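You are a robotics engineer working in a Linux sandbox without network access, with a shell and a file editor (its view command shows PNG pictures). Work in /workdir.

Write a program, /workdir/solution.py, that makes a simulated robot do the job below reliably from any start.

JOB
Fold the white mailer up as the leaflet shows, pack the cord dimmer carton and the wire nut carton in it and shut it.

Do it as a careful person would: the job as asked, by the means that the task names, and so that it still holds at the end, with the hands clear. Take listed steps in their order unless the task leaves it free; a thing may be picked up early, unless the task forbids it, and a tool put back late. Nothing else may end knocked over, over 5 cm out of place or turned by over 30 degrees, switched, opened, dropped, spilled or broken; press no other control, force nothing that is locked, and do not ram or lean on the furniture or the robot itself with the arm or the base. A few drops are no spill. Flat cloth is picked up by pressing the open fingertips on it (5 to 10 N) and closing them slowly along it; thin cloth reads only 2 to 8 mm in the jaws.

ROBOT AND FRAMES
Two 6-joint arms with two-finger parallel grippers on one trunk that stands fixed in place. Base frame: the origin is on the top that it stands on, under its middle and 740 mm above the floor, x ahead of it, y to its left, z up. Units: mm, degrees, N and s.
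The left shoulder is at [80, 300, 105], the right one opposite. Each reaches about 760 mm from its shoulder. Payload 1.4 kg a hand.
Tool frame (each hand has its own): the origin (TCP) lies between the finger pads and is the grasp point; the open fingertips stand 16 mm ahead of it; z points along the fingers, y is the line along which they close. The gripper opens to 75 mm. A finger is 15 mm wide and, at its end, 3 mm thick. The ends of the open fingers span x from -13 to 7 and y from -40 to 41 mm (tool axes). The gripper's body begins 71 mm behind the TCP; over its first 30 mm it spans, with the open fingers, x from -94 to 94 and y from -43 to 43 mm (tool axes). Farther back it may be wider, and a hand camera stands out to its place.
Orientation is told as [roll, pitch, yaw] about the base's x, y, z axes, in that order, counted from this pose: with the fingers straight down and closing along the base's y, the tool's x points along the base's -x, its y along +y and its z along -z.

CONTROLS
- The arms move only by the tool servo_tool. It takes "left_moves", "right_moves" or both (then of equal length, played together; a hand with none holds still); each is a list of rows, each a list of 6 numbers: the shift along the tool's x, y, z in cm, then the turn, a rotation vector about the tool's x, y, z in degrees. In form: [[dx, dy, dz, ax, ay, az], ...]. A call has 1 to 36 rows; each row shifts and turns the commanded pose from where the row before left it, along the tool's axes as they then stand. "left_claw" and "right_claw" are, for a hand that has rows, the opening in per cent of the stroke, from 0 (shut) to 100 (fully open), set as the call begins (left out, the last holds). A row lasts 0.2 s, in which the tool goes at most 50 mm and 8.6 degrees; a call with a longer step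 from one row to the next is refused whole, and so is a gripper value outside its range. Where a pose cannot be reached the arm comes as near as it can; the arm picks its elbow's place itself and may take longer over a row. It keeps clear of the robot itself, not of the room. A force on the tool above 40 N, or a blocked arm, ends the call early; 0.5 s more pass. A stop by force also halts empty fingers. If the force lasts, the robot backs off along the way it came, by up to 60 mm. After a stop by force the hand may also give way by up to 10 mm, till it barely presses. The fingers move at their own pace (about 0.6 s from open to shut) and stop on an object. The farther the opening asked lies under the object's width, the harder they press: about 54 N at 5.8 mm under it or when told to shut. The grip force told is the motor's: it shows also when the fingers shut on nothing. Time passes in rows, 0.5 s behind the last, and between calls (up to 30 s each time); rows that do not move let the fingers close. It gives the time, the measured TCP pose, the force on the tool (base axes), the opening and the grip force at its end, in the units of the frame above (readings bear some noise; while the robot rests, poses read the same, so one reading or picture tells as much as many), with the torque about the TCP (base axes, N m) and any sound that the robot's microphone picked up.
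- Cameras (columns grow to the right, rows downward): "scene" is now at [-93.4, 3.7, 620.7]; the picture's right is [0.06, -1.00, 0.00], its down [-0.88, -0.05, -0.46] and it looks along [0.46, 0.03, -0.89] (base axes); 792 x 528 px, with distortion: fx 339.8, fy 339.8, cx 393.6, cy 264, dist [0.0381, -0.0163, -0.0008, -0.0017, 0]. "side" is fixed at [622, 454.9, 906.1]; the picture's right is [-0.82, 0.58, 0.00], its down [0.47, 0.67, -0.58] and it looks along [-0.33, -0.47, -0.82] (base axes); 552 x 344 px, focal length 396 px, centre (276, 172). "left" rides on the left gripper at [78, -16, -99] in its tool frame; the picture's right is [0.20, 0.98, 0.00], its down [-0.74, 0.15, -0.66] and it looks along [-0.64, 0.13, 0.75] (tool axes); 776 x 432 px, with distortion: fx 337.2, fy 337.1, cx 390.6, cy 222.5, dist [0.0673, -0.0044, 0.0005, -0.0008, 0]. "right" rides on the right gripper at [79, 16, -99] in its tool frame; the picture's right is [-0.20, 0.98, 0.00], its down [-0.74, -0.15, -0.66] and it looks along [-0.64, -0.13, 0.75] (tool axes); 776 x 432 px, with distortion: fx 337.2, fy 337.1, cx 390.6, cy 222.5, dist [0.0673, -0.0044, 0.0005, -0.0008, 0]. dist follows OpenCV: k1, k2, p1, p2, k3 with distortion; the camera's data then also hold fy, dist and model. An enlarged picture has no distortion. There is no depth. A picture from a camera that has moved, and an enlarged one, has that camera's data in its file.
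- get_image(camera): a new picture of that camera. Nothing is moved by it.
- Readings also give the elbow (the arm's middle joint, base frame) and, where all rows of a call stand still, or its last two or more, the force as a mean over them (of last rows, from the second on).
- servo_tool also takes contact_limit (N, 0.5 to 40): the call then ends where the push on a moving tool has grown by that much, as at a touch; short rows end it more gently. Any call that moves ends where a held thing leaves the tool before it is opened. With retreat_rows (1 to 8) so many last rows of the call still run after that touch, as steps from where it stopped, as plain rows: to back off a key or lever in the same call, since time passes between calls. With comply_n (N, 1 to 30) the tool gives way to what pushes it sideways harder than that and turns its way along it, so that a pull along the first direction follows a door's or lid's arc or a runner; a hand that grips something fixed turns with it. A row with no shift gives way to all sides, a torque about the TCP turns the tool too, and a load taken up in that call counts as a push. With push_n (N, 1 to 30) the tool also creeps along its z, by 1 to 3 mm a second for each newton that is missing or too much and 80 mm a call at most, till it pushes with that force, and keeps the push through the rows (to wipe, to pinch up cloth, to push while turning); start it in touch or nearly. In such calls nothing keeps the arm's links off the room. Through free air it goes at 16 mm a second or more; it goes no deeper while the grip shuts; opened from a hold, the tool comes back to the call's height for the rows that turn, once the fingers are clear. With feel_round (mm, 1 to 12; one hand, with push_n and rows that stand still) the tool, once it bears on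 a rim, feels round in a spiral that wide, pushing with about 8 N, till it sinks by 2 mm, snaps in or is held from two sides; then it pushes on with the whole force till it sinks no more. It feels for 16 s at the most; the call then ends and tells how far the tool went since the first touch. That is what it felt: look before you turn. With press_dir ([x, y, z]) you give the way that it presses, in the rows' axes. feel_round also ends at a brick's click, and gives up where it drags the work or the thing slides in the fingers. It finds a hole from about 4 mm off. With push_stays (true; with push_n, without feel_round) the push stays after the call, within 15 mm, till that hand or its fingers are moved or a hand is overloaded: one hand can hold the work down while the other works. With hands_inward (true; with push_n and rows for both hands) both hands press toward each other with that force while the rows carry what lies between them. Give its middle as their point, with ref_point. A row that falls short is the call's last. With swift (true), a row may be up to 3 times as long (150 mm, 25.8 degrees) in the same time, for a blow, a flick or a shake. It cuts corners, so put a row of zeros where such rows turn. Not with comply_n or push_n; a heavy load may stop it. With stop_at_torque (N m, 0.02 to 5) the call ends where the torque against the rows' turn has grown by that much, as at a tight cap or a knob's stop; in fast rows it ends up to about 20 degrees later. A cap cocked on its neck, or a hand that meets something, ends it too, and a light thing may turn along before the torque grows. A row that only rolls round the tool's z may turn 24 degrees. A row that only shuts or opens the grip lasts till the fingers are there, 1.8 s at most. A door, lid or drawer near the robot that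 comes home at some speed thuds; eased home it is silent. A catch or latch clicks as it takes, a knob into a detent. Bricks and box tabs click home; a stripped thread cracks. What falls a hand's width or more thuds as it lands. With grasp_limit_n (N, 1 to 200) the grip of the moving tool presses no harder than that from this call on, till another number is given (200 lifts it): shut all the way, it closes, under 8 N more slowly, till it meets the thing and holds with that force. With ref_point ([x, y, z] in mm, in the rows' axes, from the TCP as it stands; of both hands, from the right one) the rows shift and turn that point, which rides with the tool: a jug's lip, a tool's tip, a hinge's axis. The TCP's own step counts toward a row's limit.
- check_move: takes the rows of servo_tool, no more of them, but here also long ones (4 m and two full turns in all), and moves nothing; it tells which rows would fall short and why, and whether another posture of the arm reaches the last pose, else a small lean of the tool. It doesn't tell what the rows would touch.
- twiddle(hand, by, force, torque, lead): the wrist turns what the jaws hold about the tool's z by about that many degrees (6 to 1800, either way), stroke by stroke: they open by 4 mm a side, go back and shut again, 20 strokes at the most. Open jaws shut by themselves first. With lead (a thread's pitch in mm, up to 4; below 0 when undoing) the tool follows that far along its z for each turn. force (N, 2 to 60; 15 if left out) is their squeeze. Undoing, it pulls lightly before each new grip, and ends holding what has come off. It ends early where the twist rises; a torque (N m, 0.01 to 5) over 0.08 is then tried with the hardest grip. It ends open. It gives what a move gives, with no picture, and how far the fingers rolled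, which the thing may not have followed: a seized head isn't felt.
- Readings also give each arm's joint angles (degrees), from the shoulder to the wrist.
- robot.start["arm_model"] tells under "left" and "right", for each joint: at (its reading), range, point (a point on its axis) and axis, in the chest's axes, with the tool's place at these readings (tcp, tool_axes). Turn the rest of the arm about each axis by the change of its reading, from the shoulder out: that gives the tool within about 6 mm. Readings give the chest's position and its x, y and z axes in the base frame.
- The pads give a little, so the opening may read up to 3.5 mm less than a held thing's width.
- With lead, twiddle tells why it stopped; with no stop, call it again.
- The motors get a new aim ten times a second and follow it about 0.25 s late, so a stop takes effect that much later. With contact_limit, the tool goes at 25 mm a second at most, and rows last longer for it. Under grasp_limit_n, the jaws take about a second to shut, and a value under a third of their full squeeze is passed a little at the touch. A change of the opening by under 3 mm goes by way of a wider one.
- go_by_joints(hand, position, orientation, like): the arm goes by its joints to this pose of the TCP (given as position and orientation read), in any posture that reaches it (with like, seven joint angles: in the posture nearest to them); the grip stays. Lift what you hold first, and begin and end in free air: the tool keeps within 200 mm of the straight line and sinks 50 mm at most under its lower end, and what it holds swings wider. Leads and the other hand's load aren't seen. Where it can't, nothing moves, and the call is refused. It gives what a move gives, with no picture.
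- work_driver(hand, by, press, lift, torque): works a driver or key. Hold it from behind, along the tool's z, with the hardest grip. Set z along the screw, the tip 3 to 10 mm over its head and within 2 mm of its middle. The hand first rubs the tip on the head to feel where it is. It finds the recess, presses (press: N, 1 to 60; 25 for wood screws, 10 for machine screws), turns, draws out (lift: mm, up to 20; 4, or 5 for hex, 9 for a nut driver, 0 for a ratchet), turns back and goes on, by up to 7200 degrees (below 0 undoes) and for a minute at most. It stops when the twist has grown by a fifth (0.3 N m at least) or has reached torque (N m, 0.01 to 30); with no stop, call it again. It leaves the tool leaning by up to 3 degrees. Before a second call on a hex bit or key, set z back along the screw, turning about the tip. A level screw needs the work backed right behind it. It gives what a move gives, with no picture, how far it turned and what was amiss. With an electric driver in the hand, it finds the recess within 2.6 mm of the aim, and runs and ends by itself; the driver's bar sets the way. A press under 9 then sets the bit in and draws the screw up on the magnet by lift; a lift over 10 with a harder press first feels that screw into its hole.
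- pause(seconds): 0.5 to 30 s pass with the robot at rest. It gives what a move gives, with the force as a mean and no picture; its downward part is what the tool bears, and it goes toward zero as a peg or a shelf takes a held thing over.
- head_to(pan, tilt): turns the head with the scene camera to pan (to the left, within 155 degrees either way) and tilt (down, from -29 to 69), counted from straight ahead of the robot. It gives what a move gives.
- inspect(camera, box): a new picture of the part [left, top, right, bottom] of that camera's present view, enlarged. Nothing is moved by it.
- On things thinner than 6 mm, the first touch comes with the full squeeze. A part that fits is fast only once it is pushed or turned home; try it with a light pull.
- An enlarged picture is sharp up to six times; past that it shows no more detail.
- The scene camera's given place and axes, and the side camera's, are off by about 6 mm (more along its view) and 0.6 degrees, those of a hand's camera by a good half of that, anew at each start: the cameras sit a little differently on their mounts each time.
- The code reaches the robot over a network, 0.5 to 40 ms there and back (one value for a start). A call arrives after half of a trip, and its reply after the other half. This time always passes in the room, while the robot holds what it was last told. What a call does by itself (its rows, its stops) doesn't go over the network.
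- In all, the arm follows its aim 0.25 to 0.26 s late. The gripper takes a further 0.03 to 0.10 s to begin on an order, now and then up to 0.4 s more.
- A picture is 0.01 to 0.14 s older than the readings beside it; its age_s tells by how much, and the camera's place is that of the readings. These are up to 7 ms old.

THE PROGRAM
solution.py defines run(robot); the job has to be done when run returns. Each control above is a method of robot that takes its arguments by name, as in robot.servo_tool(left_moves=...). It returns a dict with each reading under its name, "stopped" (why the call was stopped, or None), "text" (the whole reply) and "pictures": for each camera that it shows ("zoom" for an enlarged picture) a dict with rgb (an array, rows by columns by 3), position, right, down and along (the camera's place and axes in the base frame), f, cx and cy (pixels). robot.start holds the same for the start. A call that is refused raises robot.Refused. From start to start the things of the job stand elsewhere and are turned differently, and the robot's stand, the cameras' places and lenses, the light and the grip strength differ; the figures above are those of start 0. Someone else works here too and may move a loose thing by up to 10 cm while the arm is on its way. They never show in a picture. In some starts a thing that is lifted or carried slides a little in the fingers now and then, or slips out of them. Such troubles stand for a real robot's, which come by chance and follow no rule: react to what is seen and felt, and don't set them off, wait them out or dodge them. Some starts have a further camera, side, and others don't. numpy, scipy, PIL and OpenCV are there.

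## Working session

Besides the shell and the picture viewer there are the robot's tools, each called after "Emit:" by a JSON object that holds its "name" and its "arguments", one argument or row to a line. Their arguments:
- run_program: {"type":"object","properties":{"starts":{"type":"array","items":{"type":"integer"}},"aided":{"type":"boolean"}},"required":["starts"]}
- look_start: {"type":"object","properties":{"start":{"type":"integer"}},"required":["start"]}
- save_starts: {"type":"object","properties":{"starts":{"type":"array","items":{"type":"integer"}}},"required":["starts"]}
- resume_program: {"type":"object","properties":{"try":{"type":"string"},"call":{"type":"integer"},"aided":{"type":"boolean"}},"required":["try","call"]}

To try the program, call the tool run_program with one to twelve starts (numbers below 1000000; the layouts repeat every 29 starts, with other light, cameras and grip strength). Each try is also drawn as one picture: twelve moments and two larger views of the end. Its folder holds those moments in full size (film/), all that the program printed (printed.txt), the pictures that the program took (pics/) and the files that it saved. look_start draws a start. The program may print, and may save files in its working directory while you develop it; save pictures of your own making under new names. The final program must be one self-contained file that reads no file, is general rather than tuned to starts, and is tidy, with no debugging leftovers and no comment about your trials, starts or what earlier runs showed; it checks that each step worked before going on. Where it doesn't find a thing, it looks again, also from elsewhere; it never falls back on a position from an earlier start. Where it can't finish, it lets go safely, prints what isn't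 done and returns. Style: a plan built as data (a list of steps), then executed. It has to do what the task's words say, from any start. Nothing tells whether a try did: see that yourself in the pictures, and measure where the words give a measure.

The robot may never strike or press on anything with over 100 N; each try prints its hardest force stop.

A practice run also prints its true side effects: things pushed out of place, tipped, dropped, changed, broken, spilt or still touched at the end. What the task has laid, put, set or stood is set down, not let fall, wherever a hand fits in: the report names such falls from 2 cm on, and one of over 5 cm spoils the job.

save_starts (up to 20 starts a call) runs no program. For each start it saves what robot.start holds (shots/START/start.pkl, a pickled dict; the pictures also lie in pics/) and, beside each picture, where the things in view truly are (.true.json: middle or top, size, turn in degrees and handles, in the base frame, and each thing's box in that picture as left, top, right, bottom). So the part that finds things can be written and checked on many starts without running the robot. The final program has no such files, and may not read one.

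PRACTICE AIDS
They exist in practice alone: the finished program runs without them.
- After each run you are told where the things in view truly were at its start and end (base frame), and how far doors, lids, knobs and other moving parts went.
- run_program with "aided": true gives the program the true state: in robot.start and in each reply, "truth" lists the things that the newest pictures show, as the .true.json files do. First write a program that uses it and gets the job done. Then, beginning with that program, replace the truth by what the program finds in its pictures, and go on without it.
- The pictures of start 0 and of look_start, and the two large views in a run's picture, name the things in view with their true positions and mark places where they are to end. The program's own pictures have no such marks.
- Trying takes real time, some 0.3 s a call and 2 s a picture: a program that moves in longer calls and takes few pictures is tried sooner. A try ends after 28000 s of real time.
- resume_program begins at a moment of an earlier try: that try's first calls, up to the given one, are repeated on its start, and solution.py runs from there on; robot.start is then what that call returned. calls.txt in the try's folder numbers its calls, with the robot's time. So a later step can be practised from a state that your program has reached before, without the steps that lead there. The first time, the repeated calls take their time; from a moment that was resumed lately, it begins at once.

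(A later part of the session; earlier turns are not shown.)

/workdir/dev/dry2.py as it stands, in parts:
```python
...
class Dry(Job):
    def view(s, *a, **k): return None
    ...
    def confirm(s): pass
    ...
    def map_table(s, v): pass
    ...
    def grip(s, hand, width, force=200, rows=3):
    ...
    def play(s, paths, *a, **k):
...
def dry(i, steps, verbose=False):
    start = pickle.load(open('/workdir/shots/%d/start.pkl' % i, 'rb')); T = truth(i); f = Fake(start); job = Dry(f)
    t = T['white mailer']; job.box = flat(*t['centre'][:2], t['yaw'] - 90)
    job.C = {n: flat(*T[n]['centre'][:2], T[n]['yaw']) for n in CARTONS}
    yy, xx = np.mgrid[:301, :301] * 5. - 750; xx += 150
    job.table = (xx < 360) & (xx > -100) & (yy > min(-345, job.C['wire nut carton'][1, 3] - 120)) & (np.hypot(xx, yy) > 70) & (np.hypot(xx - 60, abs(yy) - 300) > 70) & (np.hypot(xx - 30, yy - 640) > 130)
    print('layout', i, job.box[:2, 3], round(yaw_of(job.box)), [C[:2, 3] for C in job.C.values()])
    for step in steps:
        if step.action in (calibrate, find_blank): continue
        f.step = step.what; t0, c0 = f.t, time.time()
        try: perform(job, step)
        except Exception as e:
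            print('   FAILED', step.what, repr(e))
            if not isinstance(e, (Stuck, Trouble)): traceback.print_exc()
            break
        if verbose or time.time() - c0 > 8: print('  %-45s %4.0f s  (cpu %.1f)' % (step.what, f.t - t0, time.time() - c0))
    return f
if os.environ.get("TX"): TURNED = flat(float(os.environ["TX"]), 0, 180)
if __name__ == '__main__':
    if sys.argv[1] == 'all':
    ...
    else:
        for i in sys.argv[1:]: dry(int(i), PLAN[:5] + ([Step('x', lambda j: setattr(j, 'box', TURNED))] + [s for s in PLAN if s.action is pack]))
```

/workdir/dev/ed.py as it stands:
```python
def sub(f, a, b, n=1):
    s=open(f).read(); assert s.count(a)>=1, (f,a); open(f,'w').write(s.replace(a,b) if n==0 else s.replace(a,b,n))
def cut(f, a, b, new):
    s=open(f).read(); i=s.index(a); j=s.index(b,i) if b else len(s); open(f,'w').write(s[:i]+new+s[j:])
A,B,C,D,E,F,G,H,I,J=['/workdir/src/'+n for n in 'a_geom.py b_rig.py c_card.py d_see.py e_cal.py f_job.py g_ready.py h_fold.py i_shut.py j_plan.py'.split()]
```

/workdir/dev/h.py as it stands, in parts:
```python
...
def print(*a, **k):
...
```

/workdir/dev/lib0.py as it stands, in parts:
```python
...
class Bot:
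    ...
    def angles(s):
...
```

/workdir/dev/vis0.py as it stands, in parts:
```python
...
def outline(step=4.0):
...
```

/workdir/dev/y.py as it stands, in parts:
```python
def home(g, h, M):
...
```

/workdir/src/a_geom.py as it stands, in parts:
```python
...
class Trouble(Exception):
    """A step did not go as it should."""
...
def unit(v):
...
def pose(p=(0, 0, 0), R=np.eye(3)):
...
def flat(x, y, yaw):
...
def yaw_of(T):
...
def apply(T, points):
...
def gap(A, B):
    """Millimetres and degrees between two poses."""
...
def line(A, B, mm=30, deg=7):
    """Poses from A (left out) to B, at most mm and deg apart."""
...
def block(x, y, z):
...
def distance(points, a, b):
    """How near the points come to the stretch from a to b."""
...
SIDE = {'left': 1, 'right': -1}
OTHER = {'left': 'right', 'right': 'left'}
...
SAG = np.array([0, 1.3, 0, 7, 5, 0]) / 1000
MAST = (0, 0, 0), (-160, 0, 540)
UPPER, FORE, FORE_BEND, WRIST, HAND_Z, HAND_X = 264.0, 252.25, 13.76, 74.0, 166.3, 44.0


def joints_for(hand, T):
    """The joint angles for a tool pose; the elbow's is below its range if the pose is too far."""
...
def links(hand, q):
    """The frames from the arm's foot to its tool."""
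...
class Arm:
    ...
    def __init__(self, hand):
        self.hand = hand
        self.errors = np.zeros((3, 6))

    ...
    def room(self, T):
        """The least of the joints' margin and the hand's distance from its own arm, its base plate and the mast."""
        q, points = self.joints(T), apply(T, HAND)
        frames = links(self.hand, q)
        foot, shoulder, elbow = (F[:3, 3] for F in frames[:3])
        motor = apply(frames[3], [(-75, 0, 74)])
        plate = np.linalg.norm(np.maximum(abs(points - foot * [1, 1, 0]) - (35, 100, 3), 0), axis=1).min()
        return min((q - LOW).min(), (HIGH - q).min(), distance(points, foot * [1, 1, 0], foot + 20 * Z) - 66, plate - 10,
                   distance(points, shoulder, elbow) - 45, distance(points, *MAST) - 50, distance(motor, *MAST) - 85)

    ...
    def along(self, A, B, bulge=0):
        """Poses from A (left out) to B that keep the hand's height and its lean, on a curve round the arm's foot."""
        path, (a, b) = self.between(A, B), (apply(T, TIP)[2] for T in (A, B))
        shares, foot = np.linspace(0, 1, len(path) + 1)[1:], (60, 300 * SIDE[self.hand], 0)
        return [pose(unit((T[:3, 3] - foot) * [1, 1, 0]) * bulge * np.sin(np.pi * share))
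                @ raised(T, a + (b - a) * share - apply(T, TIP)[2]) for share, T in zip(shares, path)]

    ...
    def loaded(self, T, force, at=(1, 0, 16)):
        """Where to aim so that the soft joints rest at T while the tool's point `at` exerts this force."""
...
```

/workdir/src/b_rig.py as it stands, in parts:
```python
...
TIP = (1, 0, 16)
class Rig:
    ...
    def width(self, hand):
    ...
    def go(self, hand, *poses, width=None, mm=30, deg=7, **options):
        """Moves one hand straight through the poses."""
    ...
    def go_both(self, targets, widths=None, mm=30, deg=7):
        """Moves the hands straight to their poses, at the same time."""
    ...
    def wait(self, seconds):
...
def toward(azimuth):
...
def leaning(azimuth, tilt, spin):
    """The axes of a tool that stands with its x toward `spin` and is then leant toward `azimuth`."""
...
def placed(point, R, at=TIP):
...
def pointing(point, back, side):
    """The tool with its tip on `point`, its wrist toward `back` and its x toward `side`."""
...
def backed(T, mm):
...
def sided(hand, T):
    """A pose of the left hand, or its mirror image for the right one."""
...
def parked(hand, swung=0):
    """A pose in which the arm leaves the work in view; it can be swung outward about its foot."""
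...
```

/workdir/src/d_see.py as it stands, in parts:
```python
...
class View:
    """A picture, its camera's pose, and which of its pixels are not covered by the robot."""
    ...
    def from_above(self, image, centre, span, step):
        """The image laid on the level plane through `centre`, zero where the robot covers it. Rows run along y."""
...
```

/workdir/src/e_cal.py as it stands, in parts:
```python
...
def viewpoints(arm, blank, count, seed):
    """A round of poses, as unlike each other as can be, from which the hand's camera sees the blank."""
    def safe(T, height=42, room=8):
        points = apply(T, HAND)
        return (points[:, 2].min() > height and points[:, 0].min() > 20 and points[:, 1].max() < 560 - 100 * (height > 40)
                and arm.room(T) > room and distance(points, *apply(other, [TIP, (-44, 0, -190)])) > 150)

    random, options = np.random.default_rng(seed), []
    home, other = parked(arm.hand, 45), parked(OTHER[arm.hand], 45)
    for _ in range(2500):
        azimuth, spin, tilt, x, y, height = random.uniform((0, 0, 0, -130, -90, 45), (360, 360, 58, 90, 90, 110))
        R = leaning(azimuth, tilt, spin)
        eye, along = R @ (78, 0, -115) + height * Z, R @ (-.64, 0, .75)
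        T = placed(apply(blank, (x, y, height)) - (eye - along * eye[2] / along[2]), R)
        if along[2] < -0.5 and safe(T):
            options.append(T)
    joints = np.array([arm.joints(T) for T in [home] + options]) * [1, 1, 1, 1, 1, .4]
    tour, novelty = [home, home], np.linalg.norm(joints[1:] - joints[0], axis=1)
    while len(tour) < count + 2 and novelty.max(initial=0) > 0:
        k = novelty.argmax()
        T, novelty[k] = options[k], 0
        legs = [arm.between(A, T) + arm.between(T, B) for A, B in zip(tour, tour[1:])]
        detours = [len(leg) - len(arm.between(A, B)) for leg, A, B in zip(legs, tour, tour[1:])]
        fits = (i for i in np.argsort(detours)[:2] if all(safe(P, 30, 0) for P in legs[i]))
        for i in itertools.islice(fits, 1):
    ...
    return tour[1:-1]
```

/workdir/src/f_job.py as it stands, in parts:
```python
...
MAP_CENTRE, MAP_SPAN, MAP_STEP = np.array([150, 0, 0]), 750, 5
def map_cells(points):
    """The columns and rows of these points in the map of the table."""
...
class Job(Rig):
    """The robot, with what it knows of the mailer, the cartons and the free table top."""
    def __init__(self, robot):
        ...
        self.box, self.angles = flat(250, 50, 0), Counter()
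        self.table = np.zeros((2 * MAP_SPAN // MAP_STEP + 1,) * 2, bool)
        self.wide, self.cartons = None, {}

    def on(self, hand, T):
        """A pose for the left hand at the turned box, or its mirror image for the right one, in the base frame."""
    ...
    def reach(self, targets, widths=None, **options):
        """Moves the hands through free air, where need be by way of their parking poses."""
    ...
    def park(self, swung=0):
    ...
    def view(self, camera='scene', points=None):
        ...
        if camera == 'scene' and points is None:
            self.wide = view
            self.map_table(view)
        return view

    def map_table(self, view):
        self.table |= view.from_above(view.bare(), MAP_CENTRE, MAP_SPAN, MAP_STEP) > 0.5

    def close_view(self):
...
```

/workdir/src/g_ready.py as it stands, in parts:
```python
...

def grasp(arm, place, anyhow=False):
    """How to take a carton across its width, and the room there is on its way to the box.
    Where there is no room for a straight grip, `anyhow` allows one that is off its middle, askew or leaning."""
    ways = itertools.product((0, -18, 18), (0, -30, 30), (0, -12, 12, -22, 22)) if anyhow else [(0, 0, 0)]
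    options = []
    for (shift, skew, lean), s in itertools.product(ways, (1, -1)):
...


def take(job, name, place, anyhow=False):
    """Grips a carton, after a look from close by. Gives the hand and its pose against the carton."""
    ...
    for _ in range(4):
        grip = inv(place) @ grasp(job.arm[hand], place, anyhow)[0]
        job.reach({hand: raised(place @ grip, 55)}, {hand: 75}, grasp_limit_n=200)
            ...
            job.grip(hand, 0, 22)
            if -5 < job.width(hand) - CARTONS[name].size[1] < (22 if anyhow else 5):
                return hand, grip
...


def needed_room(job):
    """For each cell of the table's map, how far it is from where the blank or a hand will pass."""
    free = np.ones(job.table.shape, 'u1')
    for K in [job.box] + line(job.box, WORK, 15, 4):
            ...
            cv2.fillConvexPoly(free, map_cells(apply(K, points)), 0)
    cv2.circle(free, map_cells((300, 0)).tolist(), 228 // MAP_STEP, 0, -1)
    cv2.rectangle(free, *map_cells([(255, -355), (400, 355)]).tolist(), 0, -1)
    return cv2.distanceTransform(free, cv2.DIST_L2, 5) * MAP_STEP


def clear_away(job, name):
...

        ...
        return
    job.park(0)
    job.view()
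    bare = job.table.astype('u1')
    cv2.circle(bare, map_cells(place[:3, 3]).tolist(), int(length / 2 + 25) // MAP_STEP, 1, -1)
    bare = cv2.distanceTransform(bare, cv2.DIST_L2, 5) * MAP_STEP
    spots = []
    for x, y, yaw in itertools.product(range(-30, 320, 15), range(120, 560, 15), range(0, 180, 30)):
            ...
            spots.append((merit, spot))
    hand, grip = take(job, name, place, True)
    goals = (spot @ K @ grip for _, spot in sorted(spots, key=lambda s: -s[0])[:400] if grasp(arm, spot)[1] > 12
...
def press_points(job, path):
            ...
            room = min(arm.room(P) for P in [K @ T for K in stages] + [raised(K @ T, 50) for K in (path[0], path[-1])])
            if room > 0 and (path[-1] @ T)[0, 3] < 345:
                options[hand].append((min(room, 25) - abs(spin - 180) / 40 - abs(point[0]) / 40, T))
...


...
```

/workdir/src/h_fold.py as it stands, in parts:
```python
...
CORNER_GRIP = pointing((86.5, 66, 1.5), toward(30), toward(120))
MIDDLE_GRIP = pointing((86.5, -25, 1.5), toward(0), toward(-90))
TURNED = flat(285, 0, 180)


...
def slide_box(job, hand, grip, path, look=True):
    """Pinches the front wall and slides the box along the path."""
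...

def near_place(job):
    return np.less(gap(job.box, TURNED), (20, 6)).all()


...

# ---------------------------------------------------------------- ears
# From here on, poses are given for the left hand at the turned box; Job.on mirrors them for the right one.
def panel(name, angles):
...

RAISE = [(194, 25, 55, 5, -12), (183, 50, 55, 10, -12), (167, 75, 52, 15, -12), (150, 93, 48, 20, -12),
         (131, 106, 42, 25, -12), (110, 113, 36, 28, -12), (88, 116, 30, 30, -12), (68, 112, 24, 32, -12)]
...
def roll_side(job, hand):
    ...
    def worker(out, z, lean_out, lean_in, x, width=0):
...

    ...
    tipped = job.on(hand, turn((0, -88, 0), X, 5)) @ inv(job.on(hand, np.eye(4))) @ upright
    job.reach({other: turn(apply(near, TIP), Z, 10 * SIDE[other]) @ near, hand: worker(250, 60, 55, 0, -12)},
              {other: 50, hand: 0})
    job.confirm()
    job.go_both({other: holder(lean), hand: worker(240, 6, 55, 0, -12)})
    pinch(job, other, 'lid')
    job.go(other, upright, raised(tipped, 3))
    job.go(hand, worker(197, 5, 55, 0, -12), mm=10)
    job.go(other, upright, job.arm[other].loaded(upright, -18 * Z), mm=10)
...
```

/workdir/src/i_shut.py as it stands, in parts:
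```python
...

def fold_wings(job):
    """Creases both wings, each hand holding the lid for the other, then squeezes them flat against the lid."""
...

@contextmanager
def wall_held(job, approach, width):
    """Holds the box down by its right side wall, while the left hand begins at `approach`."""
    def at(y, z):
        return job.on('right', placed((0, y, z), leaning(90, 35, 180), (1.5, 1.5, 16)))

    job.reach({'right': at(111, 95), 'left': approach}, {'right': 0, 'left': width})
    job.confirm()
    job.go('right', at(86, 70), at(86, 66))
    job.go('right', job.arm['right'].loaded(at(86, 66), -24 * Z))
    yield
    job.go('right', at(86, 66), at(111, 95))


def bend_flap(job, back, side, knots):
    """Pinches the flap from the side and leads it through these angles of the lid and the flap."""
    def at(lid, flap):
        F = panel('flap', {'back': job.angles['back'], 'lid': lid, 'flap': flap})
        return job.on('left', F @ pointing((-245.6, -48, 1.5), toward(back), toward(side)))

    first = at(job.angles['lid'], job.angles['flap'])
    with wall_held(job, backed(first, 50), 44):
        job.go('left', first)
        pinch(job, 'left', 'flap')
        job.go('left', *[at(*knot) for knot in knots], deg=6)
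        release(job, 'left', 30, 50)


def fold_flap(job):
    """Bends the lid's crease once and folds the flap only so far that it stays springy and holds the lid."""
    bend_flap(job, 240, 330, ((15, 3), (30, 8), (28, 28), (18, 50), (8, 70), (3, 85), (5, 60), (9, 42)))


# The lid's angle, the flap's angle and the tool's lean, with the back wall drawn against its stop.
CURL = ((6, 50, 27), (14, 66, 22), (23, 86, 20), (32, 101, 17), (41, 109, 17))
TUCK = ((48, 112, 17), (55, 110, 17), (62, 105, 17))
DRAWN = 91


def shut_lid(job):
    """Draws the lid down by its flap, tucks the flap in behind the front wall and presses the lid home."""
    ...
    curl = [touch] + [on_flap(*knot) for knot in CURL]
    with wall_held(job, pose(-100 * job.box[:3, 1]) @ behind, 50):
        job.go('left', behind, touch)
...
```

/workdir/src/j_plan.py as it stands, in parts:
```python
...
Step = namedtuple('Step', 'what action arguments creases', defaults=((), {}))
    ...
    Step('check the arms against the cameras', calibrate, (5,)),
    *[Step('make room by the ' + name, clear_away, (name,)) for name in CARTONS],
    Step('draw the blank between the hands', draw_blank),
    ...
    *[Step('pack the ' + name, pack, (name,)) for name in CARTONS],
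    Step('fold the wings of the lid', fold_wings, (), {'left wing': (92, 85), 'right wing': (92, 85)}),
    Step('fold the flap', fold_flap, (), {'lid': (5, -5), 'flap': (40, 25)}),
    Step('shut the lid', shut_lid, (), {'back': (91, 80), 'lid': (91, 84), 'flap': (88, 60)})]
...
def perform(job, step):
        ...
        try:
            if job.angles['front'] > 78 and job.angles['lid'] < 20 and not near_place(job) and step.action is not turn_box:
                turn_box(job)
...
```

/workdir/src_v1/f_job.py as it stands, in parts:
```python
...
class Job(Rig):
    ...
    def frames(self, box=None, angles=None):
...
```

View /workdir/pics/t.png

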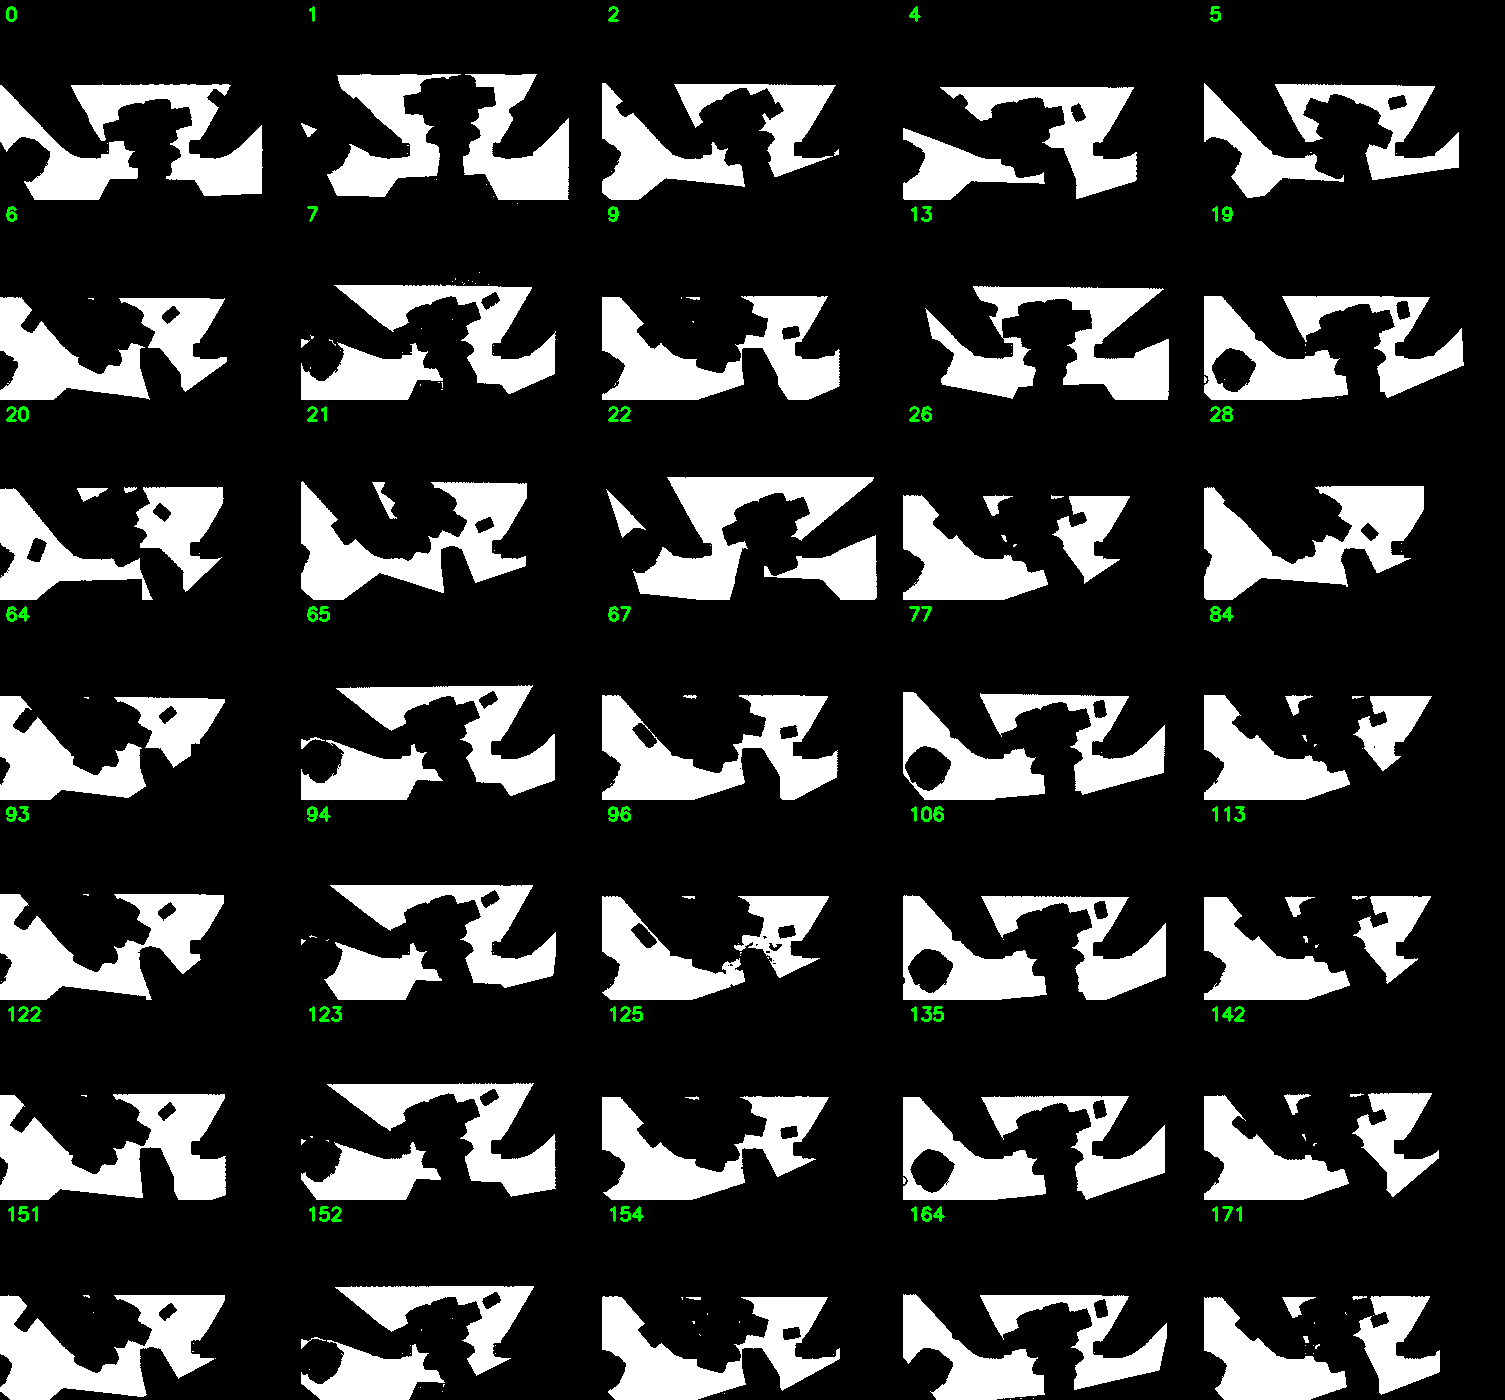

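```bash
cd /workdir && cat > /tmp/e.py <<'E'
exec(open('/workdir/dev/ed.py').read())
sub(F,'''        self.table = np.zeros((2 * MAP_SPAN // MAP_STEP + 1,) * 2, bool)
        self.wide, self.cartons = None, {}
''','''        self.seen, self.bare = np.zeros((2,) + (2 * MAP_SPAN // MAP_STEP + 1,) * 2, bool)
        self.wide, self.cartons = None, {}
        self.table_edge, self.home = None, None
''')
sub(F,'''            self.wide = view
            self.map_table(view)
''','''            self.wide = view
''')
sub(F,'''        self.table |= view.from_above(view.bare(), MAP_CENTRE, MAP_SPAN, MAP_STEP) > 0.5
''','''        self.seen |= view.from_above(view.free, MAP_CENTRE, MAP_SPAN, MAP_STEP) > 0.5
        self.bare |= view.from_above(view.bare(), MAP_CENTRE, MAP_SPAN, MAP_STEP) > 0.5

    def table_top(self):
        """The cells of the map that lie within the table's outline."""
        bare = cv2.morphologyEx(self.bare.astype('u1'), cv2.MORPH_OPEN, np.ones((5, 5)))
        return cv2.fillConvexPoly(np.zeros_like(bare), cv2.convexHull(cv2.findNonZero(bare)), 1)
''')
sub(G,'''def grasp(arm, place, anyhow=False):
    """How to take a carton across its width, and the room there is on its way to the box.
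    Where there is no room for a straight grip, `anyhow` allows one that is off its middle, askew or leaning."""
    ways = itertools.product((0, -18, 18), (0, -30, 30), (0, -12, 12, -22, 22)) if anyhow else [(0, 0, 0)]
''','''def survey(job):
    """Maps the table top and chooses a place for the box where all of its floor is borne."""
    for swung in (45, 0):
        job.park(swung)
        job.map_table(job.view())
    column, row = map_cells((0, 0))
    job.table_edge = MAP_STEP * (job.table_top()[row, column:].sum() - 0.5)
    job.home = flat(min(job.table_edge - 58, 285), 0, 180)
    if job.home[0, 3] < 235:
        raise Trouble('the table is too narrow')


def grasp(arm, place, play=0):
    """How to take a carton across its width, and the room there is on its way to the box. Where there is
    no room for a straight grip, it may be askew, leaning or off the middle by `play`, if that is given."""
    ways = itertools.product(np.linspace(-play, play, 5), (0, -30, 30), (0, -12, 12, -22, 22)) if play else [(0, 0, 0)]
''')
sub(G,"def take(job, name, place, anyhow=False):","def take(job, name, place, play=0):")
sub(G,"grasp(job.arm[hand], place, anyhow)[0]","grasp(job.arm[hand], place, play)[0]")
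sub(G,"(22 if anyhow else 5)","(22 if play else 5)")
sub(G,'''    cv2.circle(free, map_cells((300, 0)).tolist(), 228 // MAP_STEP, 0, -1)
    cv2.rectangle(free, *map_cells([(255, -355), (400, 355)]).tolist(), 0, -1)
''','''    for x in (job.home[0, 3], 310):
        cv2.circle(free, map_cells((x, 0)).tolist(), 230 // MAP_STEP, 0, -1)
    cv2.fillConvexPoly(free, cv2.convexHull(map_cells(apply(job.home, block((-60, 30), (-270, 270), [0])))), 0)
''')
sub(G,'''    job.park(0)
    job.view()
    bare = job.table.astype('u1')
    cv2.circle(bare, map_cells(place[:3, 3]).tolist(), int(length / 2 + 25) // MAP_STEP, 1, -1)
    bare = cv2.distanceTransform(bare, cv2.DIST_L2, 5) * MAP_STEP
''','''    bare = cv2.medianBlur((job.bare | ~job.seen).astype('u1'), 5)
    cv2.circle(bare, map_cells(place[:3, 3]).tolist(), int(length / 2 + 25) // MAP_STEP, 1, -1)
    bare = cv2.distanceTransform(bare & job.table_top(), cv2.DIST_L2, 5) * MAP_STEP
''')
sub(G,"take(job, name, place, True)","take(job, name, place, 0.3 * length)")
sub(G,"(path[-1] @ T)[0, 3] < 345","(path[-1] @ T)[0, 3] < min(job.table_edge - 15, 345)")
sub(H,"TURNED = flat(285, 0, 180)\n","")
sub(H,"gap(job.box, TURNED), (20, 6))","gap(job.box, job.home), (20, 6))")
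cut(H,"def near_place(job):","# ---------------------------------------------------------------- ears",'''def at_home(job):
    return np.less(gap(job.box, job.home), (20, 6)).all() and job.box[0, 3] < job.table_edge - 48


def turn_box(job):
    """Turns the box so that its front wall faces the robot; also brings it back if it has strayed."""
    far = -60 < yaw_of(job.box) < 100
    if far:
        slide_box(job, 'left', CORNER_GRIP, line(job.box, job.home @ flat(-12, 0, -64), 12, 7.2))
    if not at_home(job):
        hand = 'left' if job.box[1, 3] > -50 else 'right'
        slide_box(job, hand, sided(hand, MIDDLE_GRIP), line(job.box, job.home, 12, 6), not far)


''')
sub(J,"near_place","at_home")
sub(H,"(194, 25, 55, 5, -12)","(194, 25, 52, 5, -12)")
sub(H,"worker(250, 60, 55, 0, -12)","worker(250, 60, 48, 0, -12)")
sub(H,"worker(240, 6, 55, 0, -12)","worker(240, 6, 48, 0, -12)")
sub(H,"worker(197, 5, 55, 0, -12)","worker(197, 5, 48, 0, -12)")
cut(I,"def fold_wings(job):","def bend_flap",'''@contextmanager
def wall_held(job, hand, approach, width):
    """Holds the box down by a side wall with the other hand, while this one begins at `approach`."""
    def at(y, z):
        return job.on(other, placed((0, y, z), leaning(90, 35, 180), (1.5, 1.5, 16)))

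    other = OTHER[hand]
    job.reach({other: at(111, 95), hand: approach}, {other: 0, hand: width})
    job.confirm()
    job.go(other, at(86, 70), at(86, 66))
    job.go(other, job.arm[other].loaded(at(86, 66), -24 * Z))
    yield
    job.go(other, at(86, 66), at(111, 95))


def crease_wings(job):
    """Folds both wings as far as a pinch allows, each hand holding the lid for the other."""
    def wing(hand, angle):
        F = panel('left wing', {'back': job.angles['back'], 'left wing': angle})
        return job.on(hand, F @ pointing((-172.5, -105, 1.5), toward(237), toward(327)))

    first = {h: wing(h, job.angles[h + ' wing']) for h in SIDE}
    job.reach({h: backed(T, 45) for h, T in first.items()}, dict.fromkeys(SIDE, 36))
    job.confirm()
    job.go_both(first)
    job.play({h: [T] * 3 for h, T in first.items()}, dict.fromkeys(SIDE, 0))
    job.play({h: [wing(h, a) for a in np.linspace(job.angles[h + ' wing'], 45, 8)] for h in SIDE})
    for hand in SIDE:
        job.play({hand: [wing(hand, a) for a in np.linspace(52, 107, 9)]})
        job.wait(6)
        job.play({hand: [wing(hand, a) for a in np.linspace(100, 45, 9)]})
    job.go_both({h: wing(h, 52) for h in SIDE})
    job.play({h: [wing(h, 52)] * 2 for h in SIDE}, dict.fromkeys(SIDE, 30))
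    job.go_both({h: backed(wing(h, 52), 50) for h in SIDE})


def squeeze_wing(job, hand):
    """Squeezes a wing flat against the lid for a moment, so that it springs back to square."""
    def astride(y):
        return job.on(hand, panel('back', job.angles) @ pointing((-172.5, -y, 1.5), toward(252), toward(342)))

    with wall_held(job, hand, astride(135), 75):
        job.go(hand, astride(50), mm=10)
        job.grip(hand, 0)
        job.go(hand, astride(135), width=min(job.width(hand) + 17, 75), mm=10)


''')
sub(I,"wall_held(job, backed(first, 50), 44)","wall_held(job, 'left', backed(first, 50), 44)")
sub(I,"wall_held(job, pose(-100","wall_held(job, 'left', pose(-100")
sub(J,'''    Step('fold the wings of the lid', fold_wings, (), {'left wing': (92, 85), 'right wing': (92, 85)}),
''','''    Step('crease the wings of the lid', crease_wings, (), {'left wing': (60, 45), 'right wing': (60, 45)}),
    *[Step('fold the %s wing square' % hand, squeeze_wing, (hand,), {hand + ' wing': (92, 85)}) for hand in SIDE],
''')
sub(J,'''    *[Step('make room by''','''    Step('survey the table', survey),
    *[Step('make room by''')
# viewpoints: the other arm
sub(E,'''                and arm.room(T) > room and distance(points, *apply(other, [TIP, (-44, 0, -190)])) > 150)
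''','''                and arm.room(T) > room and min(distance(points, a, b) for a, b in zip(other, other[1:])) > 125)
''')
sub(E,'''    home, other = parked(arm.hand, 45), parked(OTHER[arm.hand], 45)
''','''    home, idle = parked(arm.hand, 45), OTHER[arm.hand]
    other = [F[:3, 3] for F in links(idle, joints_for(idle, parked(idle, 45)))]
''')
sub('/workdir/dev/dry2.py','''    job.table = (xx < 360) & (xx > -100) & (yy > min(-345, job.C['wire nut carton'][1, 3] - 120)) & (np.hypot(xx, yy) > 70) & (np.hypot(xx - 60, abs(yy) - 300) > 70) & (np.hypot(xx - 30, yy - 640) > 130)''',
'''    v = View(start['pictures']['scene'], start); Job.map_table(job, v)
    col = np.nonzero(job.table_top()[:, 150])[0].min(); row = np.nonzero(job.table_top()[130])[0].max()
    top = (xx <= xx[0, row]) & (yy >= yy[min(col, np.nonzero(job.table_top()[:, 120])[0].min()), 0]) & (xx > -100); job.bare |= top & ~job.seen & (np.hypot(xx - 60, abs(yy) - 300) > 150) & (yy < 400)''')
sub('/workdir/dev/dry2.py','''if os.environ.get("TX"): TURNED = flat(float(os.environ["TX"]), 0, 180)\n''','')
sub('/workdir/dev/dry2.py',"PLAN[:5] + ([Step('x', lambda j: setattr(j, 'box', TURNED))]","PLAN[:6] + ([Step('x', lambda j: (setattr(j, 'box', j.home), print('   edge', j.table_edge)))]")
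E
python3 /tmp/e.py; (python3 dev/dry2.py all 6 | cut -c1-150) & python3 dev/dry2.py 0 1 2 4 5 6 7 8 9 10 11 12 13 14 > /tmp/d1.txt; wait; cat /tmp/d1.txt | cut -c1-140
```

```text
layout 6 [203. 211.] -25 [array([197., 614.]), array([231., -83.])]
  survey the table                                 4 s  (cpu 0.1)
   FAILED make room by the cord dimmer carton AttributeError("'Dry' object has no attribute 'table'")
3.8000000000000003 2
layout 0 [172.   8.] 11 [array([195., 359.]), array([ 300., -334.])]
   FAILED make room by the cord dimmer carton AttributeError("'Dry' object has no attribute 'table'")
layout 1 [296.   7.] 5 [array([250., 429.]), array([ 250., -322.])]
   FAILED make room by the cord dimmer carton AttributeError("'Dry' object has no attribute 'table'")
layout 2 [205. 102.] 30 [array([257., 592.]), array([ 238., -100.])]
   FAILED make room by the cord dimmer carton AttributeError("'Dry' object has no attribute 'table'")
layout 4 [190. 166.] 11 [array([276., 486.]), array([ 237., -121.])]
   FAILED make room by the cord dimmer carton AttributeError("'Dry' object has no attribute 'table'")
layout 5 [183.  28.] -22 [array([253., 387.]), array([ 284., -208.])]
   FAILED make room by the cord dimmer carton AttributeError("'Dry' object has no attribute 'table'")
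layout 6 [203. 211.] -25 [array([197., 614.]), array([231., -83.])]
   FAILED make room by the cord dimmer carton AttributeError("'Dry' object has no attribute 'table'")
layout 7 [182.  76.] 20 [array([128., 428.]), array([ 297., -189.])]
   FAILED make room by the cord dimmer carton AttributeError("'Dry' object has no attribute 'table'")
layout 8 [220. 127.] 28 [array([178., 535.]), array([ 188., -189.])]
   FAILED make room by the cord dimmer carton AttributeError("'Dry' object has no attribute 'table'")
layout 9 [219. 157.] -14 [array([123., 517.]), array([ 137., -177.])]
   FAILED make room by the cord dimmer carton AttributeError("'Dry' object has no attribute 'table'")
layout 10 [248. 226.] 17 [array([ 95., 529.]), array([146., -73.])]
   FAILED make room by the cord dimmer carton AttributeError("'Dry' object has no attribute 'table'")
layout 11 [235. 112.] 16 [array([197., 456.]), array([ 151., -174.])]
   FAILED make room by the cord dimmer carton AttributeError("'Dry' object has no attribute 'table'")
layout 12 [211. 200.] -20 [array([249., 598.]), array([  15., -128.])]
   FAILED make room by the cord dimmer carton AttributeError("'Dry' object has no attribute 'table'")
layout 13 [189.  37.] 7 [array([259., 339.]), array([ 172., -449.])]
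   FAILED make room by the cord dimmer carton AttributeError("'Dry' object has no attribute 'table'")
layout 14 [244. 172.] 16 [array([138., 615.]), array([  94., -107.])]
   FAILED make room by the cord dimmer carton AttributeError("'Dry' object has no attribute 'table'")Traceback (most recent call last):
  File "/workdir/dev/dry2.py", line 60, in dry
    try: perform(job, step)
         ~~~~~~~^^^^^^^^^^^
  File "<string>", line 40, in perform
  File "<string>", line 118, in clear_away
  File "<string>", line 101, in needed_room
AttributeError: 'Dry' object has no attribute 'table'
Traceback (most recent call last):
  File "/workdir/dev/dry2.py", line 60, in dry
    try: perform(job, step)
         ~~~~~~~^^^^^^^^^^^
  File "<string>", line 40, in perform
  File "<string>", line 118, in clear_away
  File "<string>", line 101, in needed_room
AttributeError: 'Dry' object has no attribute 'table'
Traceback (most recent call last):
  File "/workdir/dev/dry2.py", line 60, in dry
    try: perform(job, step)
         ~~~~~~~^^^^^^^^^^^
  File "<string>", line 40, in perform
  File "<string>", line 118, in clear_away
  File "<string>", line 101, in needed_room
AttributeError: 'Dry' object has no attribute 'table'
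Traceback (most recent call last):
  File "/workdir/dev/dry2.py", line 60, in dry
    try: perform(job, step)
         ~~~~~~~^^^^^^^^^^^
  File "<string>", line 40, in perform
  File "<string>", line 118, in clear_away
  File "<string>", line 101, in needed_room
AttributeError: 'Dry' object has no attribute 'table'
Traceback (most recent call last):
  File "/workdir/dev/dry2.py", line 60, in dry
    try: perform(job, step)
         ~~~~~~~^^^^^^^^^^^
  File "<string>", line 40, in perform
  File "<string>", line 118, in clear_away
  File "<string>", line 101, in needed_room
AttributeError: 'Dry' object has no attribute 'table'
Traceback (most recent call last):
  File "/workdir/dev/dry2.py", line 60, in dry
    try: perform(job, step)
         ~~~~~~~^^^^^^^^^^^
  File "<string>", line 40, in perform
  File "<string>", line 118, in clear_away
  File "<string>", line 101, in needed_room
AttributeError: 'Dry' object has no attribute 'table'
Traceback (most recent call last):
  File "/workdir/dev/dry2.py", line 60, in dry
    try: perform(job, step)
         ~~~~~~~^^^^^^^^^^^
  File "<string>", line 40, in perform
  File "<string>", line 118, in clear_away
  File "<string>", line 101, in needed_room
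AttributeError: 'Dry' object has no attribute 'table'
Traceback (most recent call last):
  File "/workdir/dev/dry2.py", line 60, in dry
    try: perform(job, step)
         ~~~~~~~^^^^^^^^^^^
  File "<string>", line 40, in perform
  File "<string>", line 118, in clear_away
  File "<string>", line 101, in needed_room
AttributeError: 'Dry' object has no attribute 'table'
Traceback (most recent call last):
  File "/workdir/dev/dry2.py", line 60, in dry
    try: perform(job, step)
         ~~~~~~~^^^^^^^^^^^
  File "<string>", line 40, in perform
  File "<string>", line 118, in clear_away
  File "<string>", line 101, in needed_room
AttributeError: 'Dry' object has no attribute 'table'
Traceback (most recent call last):
  File "/workdir/dev/dry2.py", line 60, in dry
    try: perform(job, step)
         ~~~~~~~^^^^^^^^^^^
  File "<string>", line 40, in perform
  File "<string>", line 118, in clear_away
  File "<string>", line 101, in needed_room
AttributeError: 'Dry' object has no attribute 'table'
Traceback (most recent call last):
  File "/workdir/dev/dry2.py", line 60, in dry
    try: perform(job, step)
         ~~~~~~~^^^^^^^^^^^
  File "<string>", line 40, in perform
  File "<string>", line 118, in clear_away
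  File "<string>", line 101, in needed_room
AttributeError: 'Dry' object has no attribute 'table'
Traceback (most recent call last):
  File "/workdir/dev/dry2.py", line 60, in dry
    try: perform(job, step)
         ~~~~~~~^^^^^^^^^^^
  File "<string>", line 40, in perform
  File "<string>", line 118, in clear_away
  File "<string>", line 101, in needed_room
AttributeError: 'Dry' object has no attribute 'table'
Traceback (most recent call last):
  File "/workdir/dev/dry2.py", line 60, in dry
    try: perform(job, step)
         ~~~~~~~^^^^^^^^^^^
  File "<string>", line 40, in perform
  File "<string>", line 118, in clear_away
  File "<string>", line 101, in needed_room
AttributeError: 'Dry' object has no attribute 'table'
Traceback (most recent call last):
  File "/workdir/dev/dry2.py", line 60, in dry
    try: perform(job, step)
         ~~~~~~~^^^^^^^^^^^
  File "<string>", line 40, in perform
  File "<string>", line 118, in clear_away
  File "<string>", line 101, in needed_room
AttributeError: 'Dry' object has no attribute 'table'
Traceback (most recent call last):
  File "/workdir/dev/dry2.py", line 60, in dry
    try: perform(job, step)
         ~~~~~~~^^^^^^^^^^^
  File "<string>", line 40, in perform
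  File "<string>", line 118, in clear_away
  File "<string>", line 101, in needed_room
AttributeError: 'Dry' object has no attribute 'table'
```

```bash
cd /workdir && cat > /tmp/e.py <<'E'
exec(open('/workdir/dev/ed.py').read())
sub(G,"np.ones(job.table.shape, 'u1')","np.ones(job.seen.shape, 'u1')")
sub(A,"MAST = (0, 0, 0), (-160, 0, 540)\n","MAST = (0, 0, 0), (-160, 0, 540)\nPLATE = np.array([35, 100, 3])\n")
sub(A,"- (35, 100, 3), 0)","- PLATE, 0)")
sub(A,"        self.hand = hand\n","        self.hand, self.foot = hand, np.array([60, 300 * SIDE[hand], 0])\n")
sub(A,'''        foot, shoulder, elbow = (F[:3, 3] for F in frames[:3])
''','''        shoulder, elbow = (F[:3, 3] for F in frames[1:3])
''')
sub(A,"abs(points - foot * [1, 1, 0])","abs(points - self.foot)")
sub(A,"distance(points, foot * [1, 1, 0], foot + 20 * Z) - 66","distance(points, self.foot, self.foot + 125 * Z) - 66")
sub(A,'''        shares, foot = np.linspace(0, 1, len(path) + 1)[1:], (60, 300 * SIDE[self.hand], 0)
        return [pose(unit((T[:3, 3] - foot)''','''        shares = np.linspace(0, 1, len(path) + 1)[1:]
        return [pose(unit((T[:3, 3] - self.foot)''')
sub(G,'''    bare = cv2.distanceTransform(bare & job''','''    cv2.rectangle(bare, *map_cells([arm.foot - PLATE, arm.foot + PLATE]).tolist(), 0, -1)
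    bare = cv2.distanceTransform(bare & job''')
E
python3 /tmp/e.py; (python3 dev/dry2.py all 6 2>&1 | cut -c1-150;  python3 dev/dry2.py 15 16 17 18 19 20 21 22 23 24 25 26 27 28 > /tmp/d2.txt 2>&1 ) & python3 dev/dry2.py 0 1 2 4 5 6 7 8 9 10 11 12 13 14 > /tmp/d1.txt 2>&1; wait; cat /tmp/d1.txt /tmp/d2.txt | grep -v "put .* \[2[4-9].\.  *-\?[0-9]\.\]" | cut -c1-120 | head -150
```

```text
layout 6 [203. 211.] -25 [array([197., 614.]), array([231., -83.])]
  survey the table                                 4 s  (cpu 0.1)
  make room by the cord dimmer carton              0 s  (cpu 0.1)
   put wire [ 256. -330.] -180
  make room by the wire nut carton                11 s  (cpu 1.2)
  draw the blank between the hands                16 s  (cpu 0.6)
  break the crease of the front wall              18 s  (cpu 0.1)
   margin 1.4 room 1 left 7 19 [ 29.  28.  71.  87.  55. -59.] raise_walls 91
  raise the front wall and the back wall          58 s  (cpu 0.3)
   margin 1.9 room 2 left 8 9 [ 23.  40.  62.  86.  53. -64.] slide_box 109
   margin 10.0 room -11 left 16 17 [ 80.  -8. 134.  41. 125. 108.] slide_box 115
   margin 10.0 room -11 left 0 2 [ 80.  -8. 134.  41. 125. 108.] release 21
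   margin -0.7 room -29 left 1 2 [ 89. -12. 125.  59. 127. 119.] release 22
   margin 18.5 room -19 left 1 24 [ 86. -13. 126.  58. 123.  99.] slide_box 109
  turn the box round                              25 s  (cpu 0.3)
  stand the front wall upright                    25 s  (cpu 0.2)
  fold the left back ear in                       27 s  (cpu 0.2)
  fold the left front ear in                      28 s  (cpu 0.2)
  fold the right back ear in                      27 s  (cpu 0.2)
  fold the right front ear in                     27 s  (cpu 0.2)
   margin 30.7 room -8 left 4 20 [-11.  -8. 144.  42.  34.  -4.] roll_side 238
  roll the left side wall in                      38 s  (cpu 0.3)
   margin 30.7 room -8 right 4 20 [-11.  -8. 144.  42.  34.  -4.] roll_side 238
  roll the right side wall in                     38 s  (cpu 0.3)
   put cord [252.  -1.] 90
  pack the cord dimmer carton                     19 s  (cpu 0.2)
   put wire [252.   1.] -90
  pack the wire nut carton                        18 s  (cpu 0.1)
  crease the wings of the lid                     32 s  (cpu 0.2)
  fold the left wing square                       14 s  (cpu 0.3)
  fold the right wing square                      14 s  (cpu 0.2)
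  fold the flap                                   18 s  (cpu 0.2)
  shut the lid                                    36 s  (cpu 0.2)
  x                                                0 s  (cpu 0.0)
   margin -6.4 room -6 left 22 23 [  6.   6. 177. -94.   8.  86.] wall_held 47
   margin -3.8 room -4 left 1 2 [ 22.   7. 174. -92.  24.  85.] bend_flap 95
   margin 0.5 room 1 left 0 3 [ 22.   4. 173. -87.  24.  84.] pinch 15
  shut the lid                                    58 s  (cpu 0.7)
548.9000000000007 267
layout 0 [172.   8.] 11 [array([195., 359.]), array([ 300., -334.])]
   edge 382.5
layout 1 [296.   7.] 5 [array([250., 429.]), array([ 250., -322.])]
   put wire [ 256. -330.] -180
   edge 432.5
layout 2 [205. 102.] 30 [array([257., 592.]), array([ 238., -100.])]
   put wire [ 316. -330.] -180
   edge 382.5
layout 4 [190. 166.] 11 [array([276., 486.]), array([ 237., -121.])]
   put wire [ 256. -330.] -180
   edge 367.5
layout 5 [183.  28.] -22 [array([253., 387.]), array([ 284., -208.])]
   put wire [ 286. -330.] -180
   edge 382.5
layout 6 [203. 211.] -25 [array([197., 614.]), array([231., -83.])]
   put wire [ 256. -330.] -180
   edge 312.5
layout 7 [182.  76.] 20 [array([128., 428.]), array([ 297., -189.])]
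   put cord [164. 433.] 150
   put wire [ 286. -330.] -180
   edge 377.5
layout 8 [220. 127.] 28 [array([178., 535.]), array([ 188., -189.])]
   put wire [ 316. -330.] -180
   edge 382.5
layout 9 [219. 157.] -14 [array([123., 517.]), array([ 137., -177.])]
   put wire [ 201. -334.] -120
   edge 322.5
layout 10 [248. 226.] 17 [array([ 95., 529.]), array([146., -73.])]
   put wire [ 195. -284.] -120
   edge 382.5
layout 11 [235. 112.] 16 [array([197., 456.]), array([ 151., -174.])]
   put wire [ 267. -330.] -180
   edge 382.5
layout 12 [211. 200.] -20 [array([249., 598.]), array([  15., -128.])]
   put wire [ 210. -275.] 120
   edge 377.5
layout 13 [189.  37.] 7 [array([259., 339.]), array([ 172., -449.])]
   put cord [256. 345.] 180
   edge 367.5
layout 14 [244. 172.] 16 [array([138., 615.]), array([  94., -107.])]
   put wire [ 316. -330.] -180
   edge 382.5
layout 15 [185. 115.] 7 [array([249., 452.]), array([ 162., -177.])]
   put wire [ 210. -329.] -120
   edge 372.5
layout 16 [266. 175.] 15 [array([130., 449.]), array([ 192., -209.])]
   put cord [134. 465.] 0
   put wire [ 210. -329.] -120
   edge 367.5
layout 17 [250.  75.] -20 [array([162., 519.]), array([  70., -132.])]
   put wire [ 205. -339.] -120
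   edge 372.5
layout 18 [217. 197.] 13 [array([206., 557.]), array([ 123., -123.])]
   put wire [ 301. -315.] -180
   edge 362.5
layout 19 [148.  27.] 18 [array([155., 464.]), array([ 250., -235.])]
   put wire [ 255. -346.] 90
   edge 322.5
layout 20 [236. 218.] 27 [array([ 53., 573.]), array([241., -60.])]
   put wire [ 210. -284.] -90
   edge 367.5
layout 21 [253. 135.] -30 [array([122., 525.]), array([ 161., -159.])]
   put wire [ 256. -330.] -180
   edge 392.5
layout 22 [200. -68.] 21 [array([230., 364.]), array([ 180., -417.])]
   edge 417.5
layout 23 [194.  94.] 35 [array([275., 500.]), array([ 189., -220.])]
   put wire [ 316. -330.] -180
   edge 372.5
layout 24 [316.  48.] -23 [array([223., 492.]), array([ 204., -222.])]
   put wire [ 210. -329.] -120
   edge 442.5
layout 25 [176. 101.] -22 [array([262., 555.]), array([ 188., -155.])]
   put wire [ 316. -330.] -180
   edge 372.5
layout 26 [217. 127.] 15 [array([159., 532.]), array([ 200., -116.])]
   put wire [ 256. -315.] -180
   edge 322.5
layout 27 [267. 138.] -8 [array([170., 648.]), array([123., -71.])]
   put wire [ 316. -315.] -180
   edge 372.5
layout 28 [248. 207.] -32 [array([266., 563.]), array([136., -90.])]
make room by the wire nut carton: there is no free place for the wire nut carton; trying again
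make room by the wire nut carton: there is no free place for the wire nut carton; trying again
   FAILED make room by the wire nut carton Stuck(Trouble('there is no free place for the wire nut carton'))
```

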